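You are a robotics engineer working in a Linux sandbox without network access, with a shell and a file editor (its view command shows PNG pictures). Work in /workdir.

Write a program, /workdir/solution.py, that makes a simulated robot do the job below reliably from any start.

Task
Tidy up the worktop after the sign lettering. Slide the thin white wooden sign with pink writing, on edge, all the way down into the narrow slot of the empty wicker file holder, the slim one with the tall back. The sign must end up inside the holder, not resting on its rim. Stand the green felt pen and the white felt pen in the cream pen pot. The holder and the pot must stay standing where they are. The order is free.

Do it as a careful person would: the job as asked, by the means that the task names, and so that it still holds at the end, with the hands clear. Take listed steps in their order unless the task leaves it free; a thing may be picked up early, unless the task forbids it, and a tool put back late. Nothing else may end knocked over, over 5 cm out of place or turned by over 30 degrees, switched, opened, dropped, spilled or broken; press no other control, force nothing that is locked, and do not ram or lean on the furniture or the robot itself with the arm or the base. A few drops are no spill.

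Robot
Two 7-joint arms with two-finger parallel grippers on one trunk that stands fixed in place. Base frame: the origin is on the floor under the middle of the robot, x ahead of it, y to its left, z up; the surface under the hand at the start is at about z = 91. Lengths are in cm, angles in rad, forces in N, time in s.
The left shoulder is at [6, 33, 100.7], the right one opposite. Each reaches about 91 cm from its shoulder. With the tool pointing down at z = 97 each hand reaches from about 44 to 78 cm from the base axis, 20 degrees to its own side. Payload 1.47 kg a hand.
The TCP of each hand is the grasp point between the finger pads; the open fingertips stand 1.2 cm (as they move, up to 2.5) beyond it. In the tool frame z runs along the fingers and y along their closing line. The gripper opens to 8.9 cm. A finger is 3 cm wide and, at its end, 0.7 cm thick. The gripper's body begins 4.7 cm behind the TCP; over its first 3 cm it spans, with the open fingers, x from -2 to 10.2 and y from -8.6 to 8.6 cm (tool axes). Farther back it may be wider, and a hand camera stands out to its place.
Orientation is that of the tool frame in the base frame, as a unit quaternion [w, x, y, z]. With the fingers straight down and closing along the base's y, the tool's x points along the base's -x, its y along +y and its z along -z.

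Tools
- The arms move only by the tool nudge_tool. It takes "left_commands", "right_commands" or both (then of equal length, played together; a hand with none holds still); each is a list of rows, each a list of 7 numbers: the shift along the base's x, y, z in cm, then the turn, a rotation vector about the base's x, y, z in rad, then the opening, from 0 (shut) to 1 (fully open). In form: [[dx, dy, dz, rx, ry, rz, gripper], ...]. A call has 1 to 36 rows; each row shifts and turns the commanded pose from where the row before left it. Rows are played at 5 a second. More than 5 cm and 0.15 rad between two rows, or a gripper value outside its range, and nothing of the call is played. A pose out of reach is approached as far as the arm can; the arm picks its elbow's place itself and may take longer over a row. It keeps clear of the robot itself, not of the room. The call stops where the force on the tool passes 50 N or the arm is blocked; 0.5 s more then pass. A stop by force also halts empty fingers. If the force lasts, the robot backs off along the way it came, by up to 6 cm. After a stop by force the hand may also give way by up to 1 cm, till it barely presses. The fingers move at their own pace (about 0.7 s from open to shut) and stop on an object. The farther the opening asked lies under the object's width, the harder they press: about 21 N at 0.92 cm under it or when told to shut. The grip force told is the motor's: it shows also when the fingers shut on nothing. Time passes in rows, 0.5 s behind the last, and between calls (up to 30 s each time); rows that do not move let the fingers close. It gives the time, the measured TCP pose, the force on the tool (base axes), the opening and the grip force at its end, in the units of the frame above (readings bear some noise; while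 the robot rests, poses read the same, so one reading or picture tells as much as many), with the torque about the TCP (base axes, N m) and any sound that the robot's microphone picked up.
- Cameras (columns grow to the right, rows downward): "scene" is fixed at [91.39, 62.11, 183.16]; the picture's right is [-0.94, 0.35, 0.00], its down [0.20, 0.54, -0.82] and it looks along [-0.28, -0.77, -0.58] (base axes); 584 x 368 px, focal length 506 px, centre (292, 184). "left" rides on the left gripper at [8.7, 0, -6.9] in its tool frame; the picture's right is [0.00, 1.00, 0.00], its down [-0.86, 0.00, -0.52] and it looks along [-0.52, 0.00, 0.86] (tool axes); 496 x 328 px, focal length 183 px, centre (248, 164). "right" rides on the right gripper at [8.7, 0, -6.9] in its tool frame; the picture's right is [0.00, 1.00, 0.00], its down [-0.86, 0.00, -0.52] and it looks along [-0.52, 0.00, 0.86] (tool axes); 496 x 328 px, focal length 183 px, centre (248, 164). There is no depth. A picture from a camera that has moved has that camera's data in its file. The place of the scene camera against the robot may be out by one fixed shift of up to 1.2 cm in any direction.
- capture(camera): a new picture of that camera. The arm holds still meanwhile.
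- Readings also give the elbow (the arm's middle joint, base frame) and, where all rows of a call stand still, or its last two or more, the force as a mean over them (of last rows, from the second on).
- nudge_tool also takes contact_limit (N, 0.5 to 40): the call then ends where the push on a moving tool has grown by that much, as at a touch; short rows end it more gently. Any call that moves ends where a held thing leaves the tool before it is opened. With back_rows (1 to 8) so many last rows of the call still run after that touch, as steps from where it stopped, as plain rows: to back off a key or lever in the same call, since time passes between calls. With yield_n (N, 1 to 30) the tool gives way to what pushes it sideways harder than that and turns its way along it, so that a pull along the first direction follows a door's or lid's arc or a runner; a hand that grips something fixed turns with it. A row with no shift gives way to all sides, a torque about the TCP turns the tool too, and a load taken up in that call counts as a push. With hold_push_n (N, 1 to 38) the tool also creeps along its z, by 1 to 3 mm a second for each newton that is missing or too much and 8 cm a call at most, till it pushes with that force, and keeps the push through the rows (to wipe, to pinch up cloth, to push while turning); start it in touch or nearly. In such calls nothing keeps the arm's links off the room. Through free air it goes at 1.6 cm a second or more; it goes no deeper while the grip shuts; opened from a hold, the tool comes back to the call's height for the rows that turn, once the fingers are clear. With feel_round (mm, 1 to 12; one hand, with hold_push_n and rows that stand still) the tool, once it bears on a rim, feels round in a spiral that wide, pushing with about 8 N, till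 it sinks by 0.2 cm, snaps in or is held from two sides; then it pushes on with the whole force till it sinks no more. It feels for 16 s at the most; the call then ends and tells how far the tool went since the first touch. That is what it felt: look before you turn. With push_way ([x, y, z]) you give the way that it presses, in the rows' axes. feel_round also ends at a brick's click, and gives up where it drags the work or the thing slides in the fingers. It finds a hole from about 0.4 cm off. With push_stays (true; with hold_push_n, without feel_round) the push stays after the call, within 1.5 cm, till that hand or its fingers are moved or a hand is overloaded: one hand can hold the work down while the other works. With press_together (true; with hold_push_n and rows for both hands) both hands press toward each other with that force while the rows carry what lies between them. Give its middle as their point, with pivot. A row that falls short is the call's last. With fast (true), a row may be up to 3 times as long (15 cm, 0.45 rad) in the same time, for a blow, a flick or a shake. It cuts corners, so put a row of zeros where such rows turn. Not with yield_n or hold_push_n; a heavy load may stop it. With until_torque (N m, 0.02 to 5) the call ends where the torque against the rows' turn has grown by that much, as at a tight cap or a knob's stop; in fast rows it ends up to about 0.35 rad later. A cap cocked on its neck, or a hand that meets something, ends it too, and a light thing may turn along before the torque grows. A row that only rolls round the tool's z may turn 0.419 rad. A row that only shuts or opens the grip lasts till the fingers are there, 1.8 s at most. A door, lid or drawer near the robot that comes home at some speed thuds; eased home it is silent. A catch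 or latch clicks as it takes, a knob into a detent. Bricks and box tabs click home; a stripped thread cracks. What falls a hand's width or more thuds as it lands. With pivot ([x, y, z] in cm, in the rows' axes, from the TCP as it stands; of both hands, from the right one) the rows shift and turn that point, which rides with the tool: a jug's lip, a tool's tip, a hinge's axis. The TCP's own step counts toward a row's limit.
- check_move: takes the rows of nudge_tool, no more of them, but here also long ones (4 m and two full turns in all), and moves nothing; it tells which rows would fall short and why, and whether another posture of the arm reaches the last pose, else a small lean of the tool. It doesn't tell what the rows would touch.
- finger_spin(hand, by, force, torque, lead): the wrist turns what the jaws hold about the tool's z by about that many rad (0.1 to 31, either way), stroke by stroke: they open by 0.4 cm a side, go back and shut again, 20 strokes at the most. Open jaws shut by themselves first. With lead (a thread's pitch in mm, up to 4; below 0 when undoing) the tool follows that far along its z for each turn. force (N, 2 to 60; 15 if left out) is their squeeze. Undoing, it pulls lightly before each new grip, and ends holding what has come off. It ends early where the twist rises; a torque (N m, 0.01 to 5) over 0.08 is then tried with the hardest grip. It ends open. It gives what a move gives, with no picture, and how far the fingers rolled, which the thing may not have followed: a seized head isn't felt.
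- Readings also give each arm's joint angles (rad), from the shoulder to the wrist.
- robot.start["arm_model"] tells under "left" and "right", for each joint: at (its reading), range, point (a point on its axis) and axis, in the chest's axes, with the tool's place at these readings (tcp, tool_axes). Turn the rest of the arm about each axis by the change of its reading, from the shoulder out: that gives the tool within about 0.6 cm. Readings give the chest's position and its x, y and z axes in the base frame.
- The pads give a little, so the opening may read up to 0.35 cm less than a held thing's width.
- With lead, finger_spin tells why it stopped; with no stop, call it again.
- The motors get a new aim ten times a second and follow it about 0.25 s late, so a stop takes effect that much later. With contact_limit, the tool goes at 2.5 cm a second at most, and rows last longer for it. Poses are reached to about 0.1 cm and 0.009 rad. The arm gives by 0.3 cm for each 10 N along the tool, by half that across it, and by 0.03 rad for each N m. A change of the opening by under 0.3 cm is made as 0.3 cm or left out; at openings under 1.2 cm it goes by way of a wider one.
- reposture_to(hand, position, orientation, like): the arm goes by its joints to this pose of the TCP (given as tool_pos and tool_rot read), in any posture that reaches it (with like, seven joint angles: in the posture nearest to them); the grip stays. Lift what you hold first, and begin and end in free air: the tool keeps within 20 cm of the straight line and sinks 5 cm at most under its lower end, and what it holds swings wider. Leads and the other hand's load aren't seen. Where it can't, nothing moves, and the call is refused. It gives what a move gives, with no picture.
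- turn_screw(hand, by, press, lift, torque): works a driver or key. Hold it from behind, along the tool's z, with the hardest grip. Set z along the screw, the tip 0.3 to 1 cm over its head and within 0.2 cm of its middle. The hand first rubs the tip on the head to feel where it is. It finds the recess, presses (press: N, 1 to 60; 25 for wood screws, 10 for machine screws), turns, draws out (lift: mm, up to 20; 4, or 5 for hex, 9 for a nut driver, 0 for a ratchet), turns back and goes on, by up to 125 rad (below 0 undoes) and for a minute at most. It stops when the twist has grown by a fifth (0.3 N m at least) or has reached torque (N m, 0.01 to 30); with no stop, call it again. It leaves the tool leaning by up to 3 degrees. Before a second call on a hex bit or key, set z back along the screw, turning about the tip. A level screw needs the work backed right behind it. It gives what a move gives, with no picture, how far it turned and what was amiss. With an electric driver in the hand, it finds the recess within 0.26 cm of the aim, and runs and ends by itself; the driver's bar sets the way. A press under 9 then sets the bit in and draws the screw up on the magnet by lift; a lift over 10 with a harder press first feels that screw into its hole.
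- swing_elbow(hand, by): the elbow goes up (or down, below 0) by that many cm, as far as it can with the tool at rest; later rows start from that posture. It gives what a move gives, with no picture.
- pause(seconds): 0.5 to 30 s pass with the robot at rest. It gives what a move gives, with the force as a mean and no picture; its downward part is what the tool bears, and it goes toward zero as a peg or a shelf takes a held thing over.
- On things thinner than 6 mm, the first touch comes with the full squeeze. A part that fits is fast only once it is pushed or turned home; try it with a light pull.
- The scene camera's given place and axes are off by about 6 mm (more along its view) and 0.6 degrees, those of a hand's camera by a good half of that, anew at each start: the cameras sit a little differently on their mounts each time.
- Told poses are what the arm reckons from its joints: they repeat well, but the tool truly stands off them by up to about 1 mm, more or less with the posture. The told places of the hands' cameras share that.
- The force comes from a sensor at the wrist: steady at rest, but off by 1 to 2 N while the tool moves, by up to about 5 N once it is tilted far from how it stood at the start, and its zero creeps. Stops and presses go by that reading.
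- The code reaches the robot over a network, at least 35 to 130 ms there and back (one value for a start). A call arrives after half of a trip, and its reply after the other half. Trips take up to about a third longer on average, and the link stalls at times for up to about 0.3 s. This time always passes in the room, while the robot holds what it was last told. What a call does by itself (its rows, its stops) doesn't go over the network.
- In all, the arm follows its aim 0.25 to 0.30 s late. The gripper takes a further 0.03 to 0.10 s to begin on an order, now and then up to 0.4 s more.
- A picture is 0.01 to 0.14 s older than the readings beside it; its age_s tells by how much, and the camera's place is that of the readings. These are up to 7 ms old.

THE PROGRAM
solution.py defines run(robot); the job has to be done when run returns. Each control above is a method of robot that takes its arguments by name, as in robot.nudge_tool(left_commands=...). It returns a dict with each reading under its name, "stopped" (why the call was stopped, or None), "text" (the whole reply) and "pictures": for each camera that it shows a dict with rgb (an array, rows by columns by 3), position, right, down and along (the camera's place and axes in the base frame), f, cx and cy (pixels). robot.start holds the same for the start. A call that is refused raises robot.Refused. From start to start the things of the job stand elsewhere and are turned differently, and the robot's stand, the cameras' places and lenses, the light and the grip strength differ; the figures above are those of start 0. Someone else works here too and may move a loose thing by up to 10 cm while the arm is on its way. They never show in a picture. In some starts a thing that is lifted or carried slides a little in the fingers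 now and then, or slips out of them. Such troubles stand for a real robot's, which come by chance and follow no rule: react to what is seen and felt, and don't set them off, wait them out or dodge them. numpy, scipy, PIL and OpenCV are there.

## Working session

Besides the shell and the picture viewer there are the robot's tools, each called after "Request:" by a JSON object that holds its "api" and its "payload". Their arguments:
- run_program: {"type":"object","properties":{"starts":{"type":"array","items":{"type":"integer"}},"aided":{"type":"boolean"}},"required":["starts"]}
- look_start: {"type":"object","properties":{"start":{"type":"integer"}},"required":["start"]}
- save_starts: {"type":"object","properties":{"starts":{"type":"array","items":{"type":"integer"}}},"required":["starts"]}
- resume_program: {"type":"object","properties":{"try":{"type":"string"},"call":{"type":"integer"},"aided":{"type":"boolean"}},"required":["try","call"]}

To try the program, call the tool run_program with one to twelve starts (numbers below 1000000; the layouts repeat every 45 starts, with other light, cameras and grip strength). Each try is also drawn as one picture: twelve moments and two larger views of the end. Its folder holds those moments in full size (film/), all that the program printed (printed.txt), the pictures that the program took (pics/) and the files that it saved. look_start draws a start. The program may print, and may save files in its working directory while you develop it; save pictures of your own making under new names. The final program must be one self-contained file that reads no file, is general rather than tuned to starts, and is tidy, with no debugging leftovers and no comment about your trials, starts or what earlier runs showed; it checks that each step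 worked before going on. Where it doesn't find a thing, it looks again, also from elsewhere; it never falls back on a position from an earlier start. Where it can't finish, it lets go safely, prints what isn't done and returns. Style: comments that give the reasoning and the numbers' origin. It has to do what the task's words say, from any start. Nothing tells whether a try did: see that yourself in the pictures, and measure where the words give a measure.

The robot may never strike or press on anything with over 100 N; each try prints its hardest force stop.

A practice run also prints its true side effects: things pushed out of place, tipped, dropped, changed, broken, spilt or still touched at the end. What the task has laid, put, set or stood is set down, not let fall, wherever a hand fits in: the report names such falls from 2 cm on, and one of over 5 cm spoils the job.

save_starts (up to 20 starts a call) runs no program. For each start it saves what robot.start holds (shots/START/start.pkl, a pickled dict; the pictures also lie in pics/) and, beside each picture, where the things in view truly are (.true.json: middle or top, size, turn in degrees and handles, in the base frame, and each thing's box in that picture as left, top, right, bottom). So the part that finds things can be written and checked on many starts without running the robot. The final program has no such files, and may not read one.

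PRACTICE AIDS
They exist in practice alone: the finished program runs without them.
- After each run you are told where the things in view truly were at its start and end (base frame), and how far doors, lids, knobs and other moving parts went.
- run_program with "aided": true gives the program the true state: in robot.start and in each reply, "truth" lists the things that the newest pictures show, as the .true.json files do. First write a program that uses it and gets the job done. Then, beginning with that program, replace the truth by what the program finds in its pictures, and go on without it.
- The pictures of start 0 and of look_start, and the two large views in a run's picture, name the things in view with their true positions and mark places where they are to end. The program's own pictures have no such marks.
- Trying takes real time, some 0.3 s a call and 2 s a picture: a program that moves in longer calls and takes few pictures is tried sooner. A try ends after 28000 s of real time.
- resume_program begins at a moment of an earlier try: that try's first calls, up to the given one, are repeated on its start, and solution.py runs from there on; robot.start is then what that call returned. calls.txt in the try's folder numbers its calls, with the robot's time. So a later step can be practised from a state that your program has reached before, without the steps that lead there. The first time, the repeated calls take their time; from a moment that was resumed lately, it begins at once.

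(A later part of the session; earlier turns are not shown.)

Request:
{"api": "run_program", "payload": {"starts": [18,17], "aided": true}}

```text
start 18: the program ran to its end; ended at 605 s after 231 calls; force stops 0; side effects: none; picture: runs/028_start18/film.png
truly, at the start (base frame, cm): felt pen middle [55.5, -16.0, 91.5], turned 0.0 degrees; band pot top [61.8, -1.9, 91.4], turned -113.0 degrees; felt pen middle [52.0, -12.1, 91.5], turned 0.0 degrees; wooden plaque middle [47.3, 34.4, 98.7], turned 105.0 degrees; felt pen middle [60.3, -1.3, 98.5], turned -23.0 degrees; felt pen middle [61.2, -3.4, 98.5], turned -23.0 degrees; pen pot middle [61.8, -1.9, 96.0], turned -113.0 degrees; leaflet basket middle [59.2, 15.9, 105.8], turned -75.0 degrees
truly, at the end (base frame, cm): felt pen middle [63.4, -2.9, 98.1], turned -107.0 degrees; felt pen middle [52.0, -12.1, 91.5], turned 0.0 degrees; wooden plaque middle [47.3, 34.4, 98.7], turned 105.0 degrees; felt pen middle [61.2, -3.4, 98.5], turned -23.0 degrees; felt pen middle [60.4, -1.2, 98.5], turned -23.0 degrees; pen pot middle [61.9, -1.9, 96.0], turned -113.0 degrees; leaflet basket middle [59.2, 15.9, 105.8], turned -75.0 degrees
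truly, parts that move: peninsula cupboard door turns from 0 (shut) to 88 (open) degrees: 0 at the start, 0 to 0 on the way, 0 at the end
                                                                                                                                                                                                                                                                                                                                                                                                                                                                                                                                                                                                                                                                                                                                                                                                                                                                                                                                                                                                                                                                                                                                                                                                                                                                                                                                                                                                                                                                                                                                                                                                                                                                                                                                                                                                                                                                                                                                                                                                       605s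 R 0 0.9 0: t12 [ 0.3 -1. ]t14 [0. 0.]t14\n-20 0.9 0.3: t12 [ 0.2 -0.3]t13 [0. 0.]t13\n-13 0.9 -0.3: t12 [ 0.3 -0.4]t14 [0. 0.]t14\n7 0.9 0.3: t12 [ 0.3 -1.4]t16 [0. 0.]t16\n15 0.9 -0.3: t12 [0.2 0. ]t14 [0. 0.]t14\n25 0.9 0.3: t12 [0.2 0.1]t14 [0. 0.]t14|605s R 0 0.9 0.5: t13 [ 0.2 -1. ]t16 [0. 0.]t16\n-8 0.9 -0.5: t12 [ 0.2 -0.8]t13 [0. 0.]t13\n10 1.3 0.3: t10 [ 0.3 -1.6]t16 [0. 0.]t16\n-5 1.3 -0.3: t10 [ 0.1 -0.2]t10 [0. 0.]t10\n3 1.8 0.3: t7 [-0.7 -1.9]t23 [0. 0.]t23 
END r2.5t10 r14.2t89 r1.7t0 r1.7t0 r2.4t7 r1.8t23 sign[-20.9  -6.7   7.7] t0 cpu 12 pics 58

start 17: the program ran to its end; ended at 638 s after 246 calls; force stops 0; side effects: pen is still touched; picture: runs/028_start17/film.png
truly, at the start (base frame, cm): felt pen middle [55.5, -11.0, 91.5], turned 0.0 degrees; felt pen middle [52.0, -7.1, 91.5], turned 0.0 degrees; wooden plaque middle [48.3, 39.9, 98.7], turned 10.0 degrees; leaflet basket middle [54.0, 18.1, 105.8], turned -12.0 degrees
truly, at the end (base frame, cm): felt pen middle [74.5, 11.9, 99.9], turned 87.0 degrees; felt pen middle [52.0, -7.1, 91.5], turned 0.0 degrees; wooden plaque middle [48.3, 39.9, 98.7], turned 10.0 degrees; leaflet basket top [54.0, 18.1, 91.6], turned -12.0 degrees; felt pen middle [77.6, 13.2, 98.5], turned 159.0 degrees; felt pen middle [76.7, 15.3, 98.5], turned 159.0 degrees; pen pot middle [76.1, 13.8, 96.0], turned 69.0 degrees; leaflet basket middle [54.0, 18.1, 105.8], turned -12.0 degrees
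truly, parts that move: peninsula cupboard door turns from 0 (shut) to 88 (open) degrees: 0 at the start, 0 to 0 on the way, 0 at the end
                                                                                                                                                                                                                                                                                                                                                                                                                                                                                                                                                                                                                                                                                                                                                                                                                                                                                                                                                                                                                                                                                                                                                                                                                                                                                                                                                                                                                                                                                                                                                                                                                                                                                                                                                                                                                                                                                                                                                                 638s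 R 0 0.9 0: t13 [-0.1 -0.3]t14 [0. 0.]t14\n-20 0.9 0.3: t12 [-0.1  0. ]t13 [0. 0.]t13\n-13 0.9 -0.3: t13 [ 0.4 -0.7]t19 [0. 0.]t19\n7 0.9 0.3: t15 [0. 0.]t15 [0. 0.]t15\n15 0.9 -0.3: t15 [ 0.  -0.1]t15 [0. 0.]t15\n25 0.9 0.3: t14 [-0.1 -0.1]t15 [0. 0.]t15|638s R 0 0.9 0.5: t14 [-0.1 -0.2]t16 [0. 0.]t16\n-8 0.9 -0.5: t16 [ 0.2 -0.4]t19 [0. 0.]t19\n10 1.3 0.3: t14 [0. 0.]t14 [0. 0.]t14\n-5 1.3 -0.3: t14 [ 0.  -0.2]t16 [0. 0.]t16\n3 1.8 0.3: t11 [0. 0.]t11 [0. 0.]t11\n18 1.8 -0.3: t12 [ 0.2 -0.1]t14 [0. 0.]t14 
END r2.4t16 r31.9t89 r1.6t0 r1.6t0 r2.5t12 r2.4t14 sign[-10.1  20.1   7.7] t0 cpu 11 pics 61
```

```bash
cd /workdir && ls dev dev/src && wc -l dev/src/*.py && cat dev/mk.sh && cat dev/src/a_core.py
```

```text
dev:
base.py
bk.py
common.py
ed.py
fitgeo.py
found.pkl
kin.py
layouts.py
lib.py
m.png
m1.png
m2.png
m3.png
mk.sh
mont.py
pr.sh
showlog.py
src
src_v1
src_v2
src_v3
summ.py
t1.py
t10.py
t11.py
t12.py
t13.py
t14.py
t15.py
t16.py
t17.py
t18.py
t19.py
t2.py
t20.py
t21.py
t22.py
t23.py
t24.py
t25.py
t26.py
t27.py
t28.py
t29.py
t3.py
t30.py
t31.py
t32.py
t33.py
t34.py
t35.py
t36.py
t37.py
t38.py
t39.py
t4.py
t40.py
t5.py
t6.py
t7.py
t8.py
t9.py
x1.py
x2.py
x3.py
x4.py
x5.py
x6.py
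x7.py
x8.py
x9.py

dev/src:
a_core.py
b_view.py
c_things.py
d_plan.py
e_robot.py
f_scene.py
g_job.py
x_survey.py
z_dev.py
  264 dev/src/a_core.py
  120 dev/src/b_view.py
  236 dev/src/c_things.py
  265 dev/src/d_plan.py
   87 dev/src/e_robot.py
  244 dev/src/f_scene.py
  350 dev/src/g_job.py
   36 dev/src/x_survey.py
   62 dev/src/z_dev.py
 1664 total
#!/bin/sh
cd /workdir; cat dev/src/[a-w]_*.py dev/src/z_dev.py $1 > solution.py; python -c "import ast;ast.parse(open('solution.py').read())" && (python -m pyflakes solution.py 2>/dev/null | head)
import itertools
from collections import Counter, namedtuple

import cv2
import numpy as np
from scipy.ndimage import distance_transform_edt, map_coordinates
from scipy.optimize import least_squares
from scipy.sparse.csgraph import dijkstra
from scipy.spatial import KDTree
from scipy.spatial.transform import Rotation

TOP = 91.0  # height of the worktop
HANDS = ("left", "right")
OTHER = {"left": "right", "right": "left"}
X, Y, Z = 0, 1, 2


class Trouble(Exception):
    """A step did not work out; the message says what was seen or felt."""


class Stuck(Trouble):
    """There is nothing to try as things stand."""


# ---------------------------------------------------------------- frames
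# A pose is a 4 x 4 matrix (cm). Leading array axes hold many poses at once.

def shift(v):
    v = np.asarray(v, float)
    pose = np.zeros(v.shape[:-1] + (4, 4)) + np.eye(4)
    pose[..., :3, 3] = v
    return pose


def turn(axis, angle):
    angle = np.asarray(angle, float)
    pose = np.zeros(angle.shape + (4, 4)) + np.eye(4)
    i, j = (axis + 1) % 3, (axis + 2) % 3
    pose[..., i, i] = pose[..., j, j] = np.cos(angle)
    pose[..., j, i] = np.sin(angle)
    pose[..., i, j] = -np.sin(angle)
    return pose


def twist(six):
    """The pose that shifts by six[:3] and turns by the rotation vector six[3:]."""
    pose = shift(six[:3])
    pose[:3, :3] = Rotation.from_rotvec(six[3:]).as_matrix()
    return pose


def inverse(pose):
    return np.linalg.inv(pose)


def place(pose, points):
    """Points given in a pose's own axes, in the axes that the pose is given in."""
    return np.asarray(points, float) @ np.swapaxes(pose[..., :3, :3], -1, -2) + pose[..., None, :3, 3]


def unit(v):
    v = np.asarray(v, float)
    return v / np.maximum(np.linalg.norm(v, axis=-1, keepdims=True), 1e-9)


def difference(start, end):
    """Shift and rotation vector, in base axes, that lead from one pose to another."""
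    spin = Rotation.from_matrix(end[..., :3, :3] @ np.swapaxes(start[..., :3, :3], -1, -2))
    return end[..., :3, 3] - start[..., :3, 3], spin.as_rotvec()


def apart(a, b):
    """The distance and the angle between two poses."""
    return tuple(np.linalg.norm(part, axis=-1) for part in difference(a, b))


def raised(pose, height):
    return shift((0, 0, height)) @ pose


def aim(position, z, y):
    """The pose at a position whose z axis is z and whose y axis is nearest to y."""
    z = unit(z)
    x = unit(np.cross(y, z))
    pose = shift(position)
    pose[:3, :3] = np.stack([x, np.cross(z, x), z], 1)
    return pose


def box(pose, low, high):
    """An obstacle: the matrix that takes base points to its middle, and its half sizes."""
    low, high = np.array(low, float), np.array(high, float)
    return inverse(pose @ shift((low + high) / 2)), (high - low) / 2


def box_gap(obstacle, points):
    """Distance of points from a box, below zero inside it."""
    to_box, half = obstacle
    out = np.abs(points @ to_box[:3, :3].T + to_box[:3, 3]) - half
    beyond = np.maximum(out, 0)
    deepest = np.maximum(np.maximum(out[..., X], out[..., Y]), out[..., Z])
    return np.sqrt(np.einsum("...i,...i", beyond, beyond)) + np.minimum(deepest, 0)


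# ---------------------------------------------------------------- the arms
# Link lengths as in robot.start["arm_model"]; the left arm counts its odd joints backward.
SHOULDER = {"left": np.array([6.0, 33.0, 100.7]), "right": np.array([6.0, -33.0, 100.7])}
SENSE = {"left": np.array([-1.0, 1, -1, 1, -1, 1, -1]), "right": np.ones(7)}
UPPER, FORE, WRIST = np.array([5.25, 0, 29.3]), np.array([-7.75, 0, 34.25]), np.array([-7.6, 0, 24.7])
NONE = np.zeros(3)
CHAIN = ((NONE, Z), (NONE, Y), (NONE, Z), (UPPER, Y), (FORE, Z), (NONE, Y), (WRIST, Z))
# Joint ranges used here. They end short of the stops, of the straight elbow (0.4)
# and of the bends at which the hand would meet its own arm.
Q_LOW = np.array([-2.9, -1.9, -2.9, 0.58, -2.9, -1.45, -2.85])
Q_HIGH = np.array([2.9, 1.9, 2.9, 2.75, 2.9, 2.6, 2.85])
FULL_OPEN = 8.88

# Balls (x, y, z, radius) that cover the links, keyed by the joint whose frame they ride in.
# They are sized on pictures of the robot and err on the large side.
LINK_BALLS = {
    2: np.array([(0, 0, 9, 10.5), (0, 0, 16, 9), (1.5, 0, 23, 8)]),
    3: np.array([(0, 0, 0, 9.5), (-5, 0, 5, 8.5), (-7.75, 0, 12, 6), (-7.75, 0, 17, 6),
                 (-7.75, 0, 22, 6.5), (-7.75, 0, 28, 7)]),
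    5: np.array([(0, 0, 0, 7.3), (-3.5, 0, 1, 6.3), (-7.6, 0, -0.5, 5.3), (-7.6, 0, 4, 5)]),
}
# The same links and the hand as boxes, for the arm that stands still.
LINK_BOXES = {2: ((-9, -11, -8), (12, 11, 36)), 3: ((-14, -9, -7), (6, 9, 40)),
              5: ((-13, -8, -7), (6, 8, 10)), 6: ((-11.5, -8.7, -16), (6, 8.7, 2.5))}
MAST = box(np.eye(4), (-15, -5, 70), (-5, 5, 200))  # the post between the shoulders


def joint_frames(hand, q):
    q = np.asarray(q, float) * SENSE[hand]
    frames, pose = [], shift(SHOULDER[hand])
    for i, (offset, axis) in enumerate(CHAIN):
        pose = pose @ shift(offset) @ turn(axis, q[..., i])
        frames.append(pose)
    return frames


def tool_at(hand, q):
    return joint_frames(hand, q)[6] @ turn(Z, np.pi)


def postures(hand, pose, count=58):
    """All joint angles that reach a tool pose, easiest first, for `count` angles of the last joint.

    That angle fixes the wrist, the wrist's distance fixes the elbow's bend, and the
    remaining joints follow with two choices each at wrist and shoulder.
    """
    q7 = np.linspace(Q_LOW[6], Q_HIGH[6], count)
    wrist = pose @ turn(Z, np.pi - q7) @ shift(-WRIST)
    home = place(inverse(wrist), [SHOULDER[hand]])[:, 0]
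    a, b = np.linalg.norm(UPPER), np.linalg.norm(FORE)
    cosine = ((home ** 2).sum(1) - a * a - b * b) / (2 * a * b)
    q4 = np.arccos(np.clip(cosine, -1, 1)) + np.arccos(UPPER @ FORE / (a * b))
    back = -FORE - place(turn(Y, -q4), [UPPER])[:, 0]
    ratio = back[:, Z] / np.hypot(home[:, X], home[:, Z])
    solved = (np.abs(cosine) < 1) & (np.abs(ratio) < 1)
    found = [np.zeros((0, 7))]
    for bend in (1, -1) if solved.any() else ():
        q6 = bend * np.arccos(np.clip(ratio, -1, 1)) - np.arctan2(home[:, X], home[:, Z])
        bent = place(turn(Y, q6), home[:, None])[:, 0]
        q5 = np.arctan2(back[:, Y], back[:, X]) - np.arctan2(bent[:, Y], bent[:, X])
        upper = wrist @ turn(Y, -q6) @ turn(Z, -q5) @ turn(Y, -q4)
        for lean in (1, -1):
            q1 = np.arctan2(lean * upper[:, 1, 2], lean * upper[:, 0, 2])
            q2 = lean * np.arccos(np.clip(upper[:, 2, 2], -1, 1))
            q3 = np.arctan2(lean * upper[:, 2, 1], -lean * upper[:, 2, 0])
            q = np.stack([q1, q2, q3, q4, q5, q6, q7], 1)
            q = ((q + np.pi) % (2 * np.pi) - np.pi) * SENSE[hand]
            found.append(q[solved & in_range(q)])
    found = np.concatenate(found)
    return found[np.argsort(strain(found))]


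def stretch(hand, tools):
    """The least distance from shoulder to wrist with which tool poses can be reached."""
    home = place(inverse(tools), [SHOULDER[hand]])[..., 0, :]
    return np.hypot(np.hypot(home[..., X], home[..., Y]) + WRIST[X], home[..., Z] + WRIST[Z])


def in_range(q):
    return ((q >= Q_LOW) & (q <= Q_HIGH)).all(-1)


def strain(q):
    """How awkward a posture is: near the ends of the ranges, stretched, or twisted."""
    near_end = np.maximum(0.5 - np.minimum(q - Q_LOW, Q_HIGH - q), 0)
    straight_wrist = np.maximum(0.3 - np.abs(q[..., 5]), 0)
    twisted = q ** 2 @ np.array([0.25, 0.05, 0.3, 0, 0.1, 0, 0.05])
    return 10 * (near_end ** 2).sum(-1) + 8 * straight_wrist ** 2 + twisted


def follow(hand, q, goal, steps):
    """The postures passed on a straight move to a pose, and whether it gets there.

    The controller takes the smallest joint change for each step, and so does this.
    """
    path = [q]
    for left in list(range(steps, 0, -1)) + [1]:
        frames = joint_frames(hand, q)
        tool = frames[6] @ turn(Z, np.pi)
        error = np.concatenate(difference(tool, goal), -1) / left
        axes = np.stack([f[..., :3, axis] for f, (_, axis) in zip(frames, CHAIN)], -2) * SENSE[hand][:, None]
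        levers = tool[..., None, :3, 3] - np.stack([f[..., :3, 3] for f in frames], -2)
        effect = np.concatenate([np.cross(axes, levers), axes], -1)
        square = np.swapaxes(effect, -1, -2) @ effect + 1e-4 * np.eye(6)
        q = q + np.clip((effect @ np.linalg.solve(square, error[..., None]))[..., 0], -0.4, 0.4)
        path.append(q)
    path = np.stack(path, -2)
    distance, angle = apart(tool_at(hand, q), goal)
    return path, (distance < 0.1) & (angle < 0.01) & in_range(path[..., 1:, :]).all(-1)


def fingertip(width):
    """How far the fingertips stand beyond the TCP: they swing on 5.5 cm links."""
    return np.sqrt(5.5 ** 2 - (width / 2 - 0.9) ** 2) - 3.0


def hand_balls(width):
    """Balls that cover fingers, links, body and camera, in the tool frame."""
    tip = fingertip(width)
    balls = [(0, 0, -16, 4.8), (9.2, 0, -7.7, 2.5), (6, 0, -10.5, 1.4), (-4.2, 0, -9.3, 2.9)]
    for side in (1, -1):
        balls += [(0, side * 2.4, -6, 3), (0, side * 2, -9.5, 3.6), (0, side * 1.7, -12.5, 4),
                  (0, side * (4.2 + 0.3 * width), tip - 7.3, 1.9), (0, side * (width / 2 + 1.8), tip - 5.9, 1.6)]
        # A finger is 0.7 cm thick for its last 1.8 cm, and 1.3 cm up to its link.
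        for xs, out, back, radius in (((-1.05, 0, 1.05), 0.33, (0.5, 1.4), 0.5), ((-0.8, 0.8), 0.62, (2.4, 3.5), 0.75),
                                      ((-0.7, 0.7), 1.0, (4.7,), 0.95)):
            balls += [(x, side * (width / 2 + out), tip - z, radius) for x in xs for z in back]
    return np.array(balls)


def arm_balls(hand, q, on_tool):
    """Centres and radii of all balls of an arm; `on_tool` are those that ride with the tool."""
    frames = joint_frames(hand, q)
    parts = [(frames[i], balls) for i, balls in LINK_BALLS.items()]
    parts.append((frames[6] @ turn(Z, np.pi), on_tool))
    return (np.concatenate([place(frame, balls[:, :3]) for frame, balls in parts], -2),
            np.concatenate([balls[:, 3] for _, balls in parts]))


def arm_boxes(hand, q):
    frames = joint_frames(hand, q)
    return [box(frames[i], *corners) for i, corners in LINK_BOXES.items()]


def clearance(hand, q, on_tool, obstacles):
    """Least gap between an arm and the obstacles, the mast and its own foot.

    Fingers have to come very near the worktop, so there each ball only has to
    stay off by a share of its size; one that does not makes the gap negative.
    """
    centres, radii = arm_balls(hand, q, on_tool)
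    height = centres[..., Z] - 1.15 * radii - TOP
    gap = np.where(height < 0, height, np.inf)
    gap[..., 0] = np.inf  # the shoulder is behind the worktop's edge
    for obstacle in obstacles + [MAST]:
        gap = np.minimum(gap, box_gap(obstacle, centres) - radii)
    foot = box(shift(SHOULDER[hand]), (-10, -12, -30), (10, 12, 10))
    outer = slice(len(LINK_BALLS[2]) + len(LINK_BALLS[3]), None)
    return np.minimum(gap.min(-1), (box_gap(foot, centres[..., outer, :]) - radii[outer]).min(-1))
```

```bash
cd /workdir && cat dev/src/d_plan.py
```

```text
# ---------------------------------------------------------------- grips, places and ways

# A thing's pose where it rests, its pose clear above that, and how poor a choice the place is.
Place = namedtuple("Place", "low high cost")
# A way for an arm to hold a thing at a place: its postures clear above, and drawn back from the grip.
Visit = namedtuple("Visit", "place cost high back")
Move = namedtuple("Move", "cost hand grip take put")
LIFT = 5.0  # how far a thing goes straight up from the worktop


class Grip:
    """A way to hold a thing: the tool's pose in the thing's frame, and the fingers' widths.

    They come `gaping` wide, shut to `held`, and let go by opening to `loose`.
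    """

    def __init__(self, pose, held, gaping, loose, cost):
        self.pose, self.held, self.gaping, self.loose, self.cost = pose, held, gaping, loose, cost

    def at(self, pose):
        """The same grip, as it really sits."""
        return Grip(pose, self.held, self.gaping, self.loose, 0)


def grip_at(tips, z, y, held, gaping, loose, cost):
    return Grip(aim(tips, z, y) @ shift((0, 0, -fingertip(held))), held, gaping, loose, cost)


def sign_grips():
    """Grips on the hanger's neck, which stays above the holder's rim, and on the board's corners.

    On the neck the pads must keep off the sloping cord below, which would squeeze the sign out.
    """
    up, across = unit((CROWN - KNEE) * (0, 1, 1)), np.array([1.0, 0, 0])
    knee, grips = KNEE * (0, 1, 1), []
    for flip in (1, -1):
        for lean in np.radians(np.arange(-150, 101, 12.5)):
            # Shut across the neck's width; an edge of the 3 cm pads crosses it 0.3 cm above the knee.
            z = np.array([0, np.sin(lean), -np.cos(lean)])
            side = np.cross(across, z)
            slant = up @ side
            offset = 1.06 * slant * side if -up @ z > abs(slant) else 1.5 * np.sign(slant) * side + 0.75 * z
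            grips.append(grip_at(knee + 0.3 * up + offset, z, flip * across, 2.7, 4.2, 3.6, 0.15 * lean ** 2))
        for lean in np.radians(np.arange(-60, 61, 15)):
            # Shut flat on the neck, which lets the hand come from along the board.
            z = np.sin(lean) * across - np.cos(lean) * up
            grips.append(grip_at(knee + 1.15 * up + 1.1 * z, z, flip * np.cross(up, across), 0.4, 2.0, 2.0, 1.5))
        for lean, end in itertools.product(np.radians([0, 30, 55, 80]), (1, -1)):
            z = np.array([-end * np.sin(lean), 0, -np.cos(lean)])
            grips.append(grip_at((end * 7.9, 0, 7.2) + z, z, (0, flip, 0), 0.6, 2.6, 2.6, 1.0))
    return grips


def pen_grips():
    """Grips at the +z end of a pen that lies with its x axis down, the fingertips just off the worktop.

    Held so, the fingers stay above the pot's rim when the pen stands on the pot's floor.
    They let go narrowly, as other pens stand close by. A hand that leans reaches farther.
    """
    grips = []
    for lean, flip in itertools.product((0, 0.25, 0.5, 0.75, 1.0), (1, -1)):
        z, x = np.array([np.cos(lean), 0, -np.sin(lean)]), np.array([np.sin(lean), 0, np.cos(lean)])
        lowest_corner = np.array([PEN_RADIUS - 0.12, 0, PEN_HALF + 0.2 - lean])
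        grips.append(grip_at(lowest_corner - 1.5 * x, z, (0, flip, 0), 1.0, 2.3, 1.7, 6 * lean ** 2))
    return grips


def presses(shape, pose, way):
    """How fingertips can drag a lying thing along a way: on top of the board, or like a rake behind a pen.

    A rake that overhangs by more than 0.7 rad would wedge the pen against the worktop.
    """
    if shape is SIGN:
        width, bearings = 0, np.radians(np.arange(-120, 121, 30))
        spots = place(pose, [(x, np.sign(pose[Z, Y]) * BOARD[Y], z) for x in (-6.5, 0, 6.5) for z in (2, 6.5)])
        leans = (0.35, 0.7, 1.0) if abs(pose[Z, Y]) > 0.95 else ()
    else:
        behind = np.cross(pose[:3, Z], (0, 0, 1))
        behind *= -np.sign(behind @ way)
        width, bearings = 3.5, [np.arctan2(behind[Y], behind[X])]
        spots = place(pose, [(0, 0, z) for z in (-1.5, 0, 1.5)]) + 2 * behind + (0, 0, 0.15 - PEN_RADIUS)
        leans = (0, 0.35, 0.7) if -behind @ unit(way) > 0.9 else ()
    # The spot is where the fingertips' lowest corners go.
    return [Grip(inverse(pose) @ shift(spot) @ turn(Z, bearing) @ turn(Y, np.pi - lean)
                 @ shift((-1.5, 0, -fingertip(width))) @ turn(Z, roll), width, width, width, lean)
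            for spot, bearing, lean, roll in itertools.product(spots, bearings, leans, (0, np.pi))]


def lifts(shape, pose):
    """The places from which a thing can be lifted: a pen may be taken at either end."""
    alike = [pose, pose @ turn(X, np.pi)] if shape is PEN else [pose]
    return [Place(low, raised(low, LIFT), 0) for low in alike]


def slot_places(holder):
    """Where the sign may stand in the holder.

    The slot's floor is 19.7 by 7.2 cm and the tall back overhangs it by 1.3 cm, which
    leaves the 18 cm board little play; a little askew it has more. It enters 0.7 cm farther
    from the back, and more askew, as the mouth is wider. Tilted backward, it brings the
    neck 3 cm nearer to a hand that could not reach otherwise.
    """
    places = []
    # Degrees askew and tilted at the floor, the same at the mouth, and the cost.
    entries = ((14, 0, 19, 0, 0), (19, 0, 24, 0, 0.8), (7, 0, 12, 0, 1), (18, 4, 21, 11, 2.5), (16, 4, 11, 15, 2.5))
    for flip, way, (skew, tilt, skew_high, tilt_high, cost) in itertools.product((90, -90), (1, -1), entries):
        low = shift((0, -0.55, HOLDER_FLOOR)) @ turn(Z, np.radians(flip + way * skew)) @ turn(X, np.radians(-tilt))
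        high = shift((0, -1.25, RIM + 1.2)) @ turn(Z, np.radians(flip + way * skew_high)) @ turn(X, np.radians(-tilt_high))
        places.append(Place(holder @ low, holder @ high, cost))
    return places


def pot_places(pot, standing):
    """Where a pen may stand in the pot, leaning on the rim: the places that leave most room to the pens in it.

    It leans straight outward, since it would roll along the rim otherwise.
    """
    places = []
    feet = ((1.8, 0), (0.9, 0.1), (2.4, 0.8), (0, 0.8), (-1.5, 1.5))  # how far out its foot is, and the cost
    for bearing, (foot, cost) in itertools.product(np.radians(np.arange(0, 360, 15)), feet):
        # At the rim, the pen's axis is a pen's radius and 0.3 cm of play inside the 3.8 cm opening.
        low = np.array([foot, 0, POT_FLOOR + 0.05])
        pose = shift(pot[:3, 3]) @ turn(Z, bearing) @ aim(low, (2.95, 0, POT_HEIGHT) - low, (0, 1, 0))
        swept = place(pose, [(0, 0, z) for z in range(15)])[:, None] + [(0, 0, z) for z in range(15)]
        gap = min([PEN.gap(place(inverse(pen), swept)).min() - PEN_RADIUS for pen in standing], default=2)
        places.append((cost + 3 * max(1.5 - gap, 0) ** 2, pose))
    rolls = turn(Z, np.radians(np.arange(0, 360, 12))) @ shift((0, 0, PEN_HALF))
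    least = min(cost for cost, _ in places)
    return [Place(low, raised(low, 2 * PEN_HALF + 1.2), cost)
            for cost, pose in places if cost < least + 4 for low in pose @ rolls]


def thing_boxes(shape, pose):
    if shape is HOLDER:
        return [box(pose, (-5.9, -12.1, 0), (-4.7, 12.1, RIM)), box(pose, (4.7, -12.1, 0), (5.9, 12.1, RIM)),
                box(pose, (-5.9, -12.1, 0), (5.9, -10.9, RIM)), box(pose, (-5.7, 8.4, 0), (5.7, 11.8, BACK_TOP))]
    if shape is POT:  # four bars that make an octagon
        return [box(pose @ turn(Z, k * np.pi / 4), (-POT_RADIUS, -1.7, 0), (POT_RADIUS, 1.7, POT_HEIGHT))
                for k in range(4)]
    if shape is SIGN:
        return [box(pose, (-BOARD[X], -BOARD[Y], 0), BOARD), box(pose, (-5, 0, BOARD[Z]), (5, 3.4, 15.3))]
    return [box(pose, (-PEN_RADIUS, -PEN_RADIUS, -PEN_HALF), (PEN_RADIUS, PEN_RADIUS, PEN_HALF))]


def thing_balls(shape, pose):
    """A carried thing as balls."""
    if shape is SIGN:
        points = [(x, 0, z) for x in np.linspace(-8.3, 8.3, 7) for z in (0.7, 4.2, 7.8)] + [(-4, 1, 11), (4, 1, 11)]
    else:
        points = [(0, 0, z) for z in np.linspace(-6.5, 6.5, 7)]
    return np.c_[place(pose, points), np.ones(len(points))]


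def room(poses, balls, obstacles):
    """Least gap between the obstacles and balls that ride with each of the poses."""
    centres = place(poses, balls[:, :3])
    return np.min([(box_gap(obstacle, centres) - balls[:, 3]).min(-1) for obstacle in obstacles], 0)


def drawn_back(tool):
    """The pose from which the fingers go straight to a grip, and to which they leave it."""
    return raised(tool, 1.5) @ shift((0, 0, -5))


def cramped(gap):
    """The cost of passing things closely."""
    return 0.7 * np.maximum(2 - gap, 0) ** 2 + 4 * np.maximum(0.8 - gap, 0)


def promising(hand, lows, highs, costs, balls, obstacles):
    """Indices of the tool poses in reach where the hand alone has room: the best few from each direction."""
    far = np.maximum(stretch(hand, lows), stretch(hand, highs))
    index = np.flatnonzero(far < np.linalg.norm(UPPER) + np.linalg.norm(FORE))
    if not len(index):
        return []
    gap = room(lows[index], balls, obstacles)
    rank = costs[index] + cramped(gap) + 0.3 * np.maximum(far[index] - 60, 0)
    best = {}
    for i in index[gap > 0.2][np.argsort(rank[gap > 0.2])]:
        best.setdefault(tuple(np.round(lows[i, :3, 1:3] * (1, 4)).ravel()), []).append(i)
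    return [i for similar in best.values() for i in similar[:3]]


def visits(hand, grip, places, balls, obstacles):
    """The ways for an arm to hold a thing at places, such that it can go straight up, and straight back."""
    lows, highs, costs = map(np.array, zip(*places))
    lows, highs = lows @ grip.pose, highs @ grip.pose
    index, chosen = [], []
    for i in promising(hand, lows, highs, costs, balls, obstacles):
        q = postures(hand, lows[i])
        if len(q):
            q = q[clearance(hand, q, balls, obstacles) > 0.2]
        for _ in range(5):  # the easiest postures that differ clearly
            if len(q):
                index.append(i)
                chosen.append(q[0])
                q = q[np.abs(q - q[0]).max(1) > 0.45]
    if not index:
        return []
    up, can_rise = follow(hand, np.array(chosen), highs[index], 4)
    out, can_leave = follow(hand, np.array(chosen), drawn_back(lows[index]), 2)
    paths = np.concatenate([up, out], 1)
    gap = clearance(hand, paths, balls, obstacles).min(1)
    cost = costs[index] + strain(paths).max(1) + cramped(gap)
    return [Visit(places[index[k]], cost[k], up[k, -1], out[k, -1])
            for k in np.flatnonzero(can_rise & can_leave & (gap > 0.2))]


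def easiest(takes, puts):
    """The move of least cost, given the visits for each hand and grip at its two ends; None if there is none."""
    moves = [Move(take.cost + put.cost + grip.cost + 0.15 * np.abs(take.high - put.high).sum(), hand, grip, take, put)
             for hand, grip in takes for take in takes[hand, grip] for put in puts.get((hand, grip), [])]
    return min(moves, key=lambda move: move.cost, default=None)


def cheapest_way(hand, nodes, balls, obstacles, toll, patience):
    """The way from the first posture to the second through the others, with 3 cm of room or as much as the ends have.

    Stretches are tested only as they come up, for `patience` rounds; None if no way is clear by then.
    `toll` tells what it costs besides to pass each of some tool poses.
    """
    gaps = clearance(hand, nodes, balls, obstacles)
    nodes = np.vstack([nodes[:2], nodes[2:][in_range(nodes[2:]) & (gaps[2:] > min(1.5, gaps[:2].min()))]])
    tools = tool_at(hand, nodes)
    tolls, measures = toll(tools), np.c_[nodes, tools[:, :3, 3] / 15]  # 15 cm take about as long as a radian
    spans = np.linalg.norm(measures[:, None] - measures, axis=-1) + 0.15
    costs, tested = spans * (1 + (tolls[:, None] + tolls) / 2), np.eye(len(nodes), dtype=bool)
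    for _ in range(patience):
        total, before = dijkstra(costs, indices=0, return_predecessors=True)
        if total[1] > 1e5:
            break
        way = [1]
        while way[0]:
            way.insert(0, before[way[0]])
        untested = [(a, b) for a, b in zip(way, way[1:]) if not tested[a, b]]
        if not untested:
            return nodes[way]
        for a, b in untested:
            passed = np.linspace(nodes[a], nodes[b], int(np.linalg.norm(nodes[a] - nodes[b]) / 0.03) + 3)
            needed = np.minimum((gaps[:2] - 0.3 + 3 * np.linalg.norm(passed[:, None] - nodes[:2], axis=-1)).min(1), 3)
            clear = (clearance(hand, passed, balls, obstacles) > needed).all()
            costs[a, b] = costs[b, a] = spans[a, b] * (1 + toll(tool_at(hand, passed)).mean()) if clear else 1e6
            tested[a, b] = tested[b, a] = True
    return None


def route(hand, start, goal, balls, obstacles, toll):
    """Postures that lead from start to goal, out of a wide net; with a toll to pay, out of ever finer ones after it."""
    chance, count = np.random.default_rng(0), 250
    line = start + chance.uniform(-0.2, 1.2, (count, 1)).clip(0, 1) * (goal - start)
    aside = np.c_[chance.normal(0, 8, (count, 2)), chance.uniform(-15, 25, count).clip(0)]
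    shifted = follow(hand, line, shift(aside) @ tool_at(hand, line), 4)[0][:, -1]
    nodes = np.vstack([start, goal, shifted, line + chance.normal(0, 0.45, line.shape)])
    way = cheapest_way(hand, nodes, balls, obstacles, toll, 2000)
    if way is None:
        raise Trouble(f"there is no clear way for the {hand} arm")
    for spread in (0.2, 0.1, 0.05) if toll(tool_at(hand, way)).any() else ():
        at = chance.uniform(0, len(way) - 1, 100)
        line = way[at.astype(int)] + (at % 1)[:, None] * np.diff(way, axis=0)[at.astype(int)]
        near = line + chance.normal(0, spread, line.shape) * chance.uniform(0, 1, (100, 1))
        better = cheapest_way(hand, np.vstack([start, goal, way[1:-1], near]), balls, obstacles, toll, 120)
        way = way if better is None else better
    return way
```

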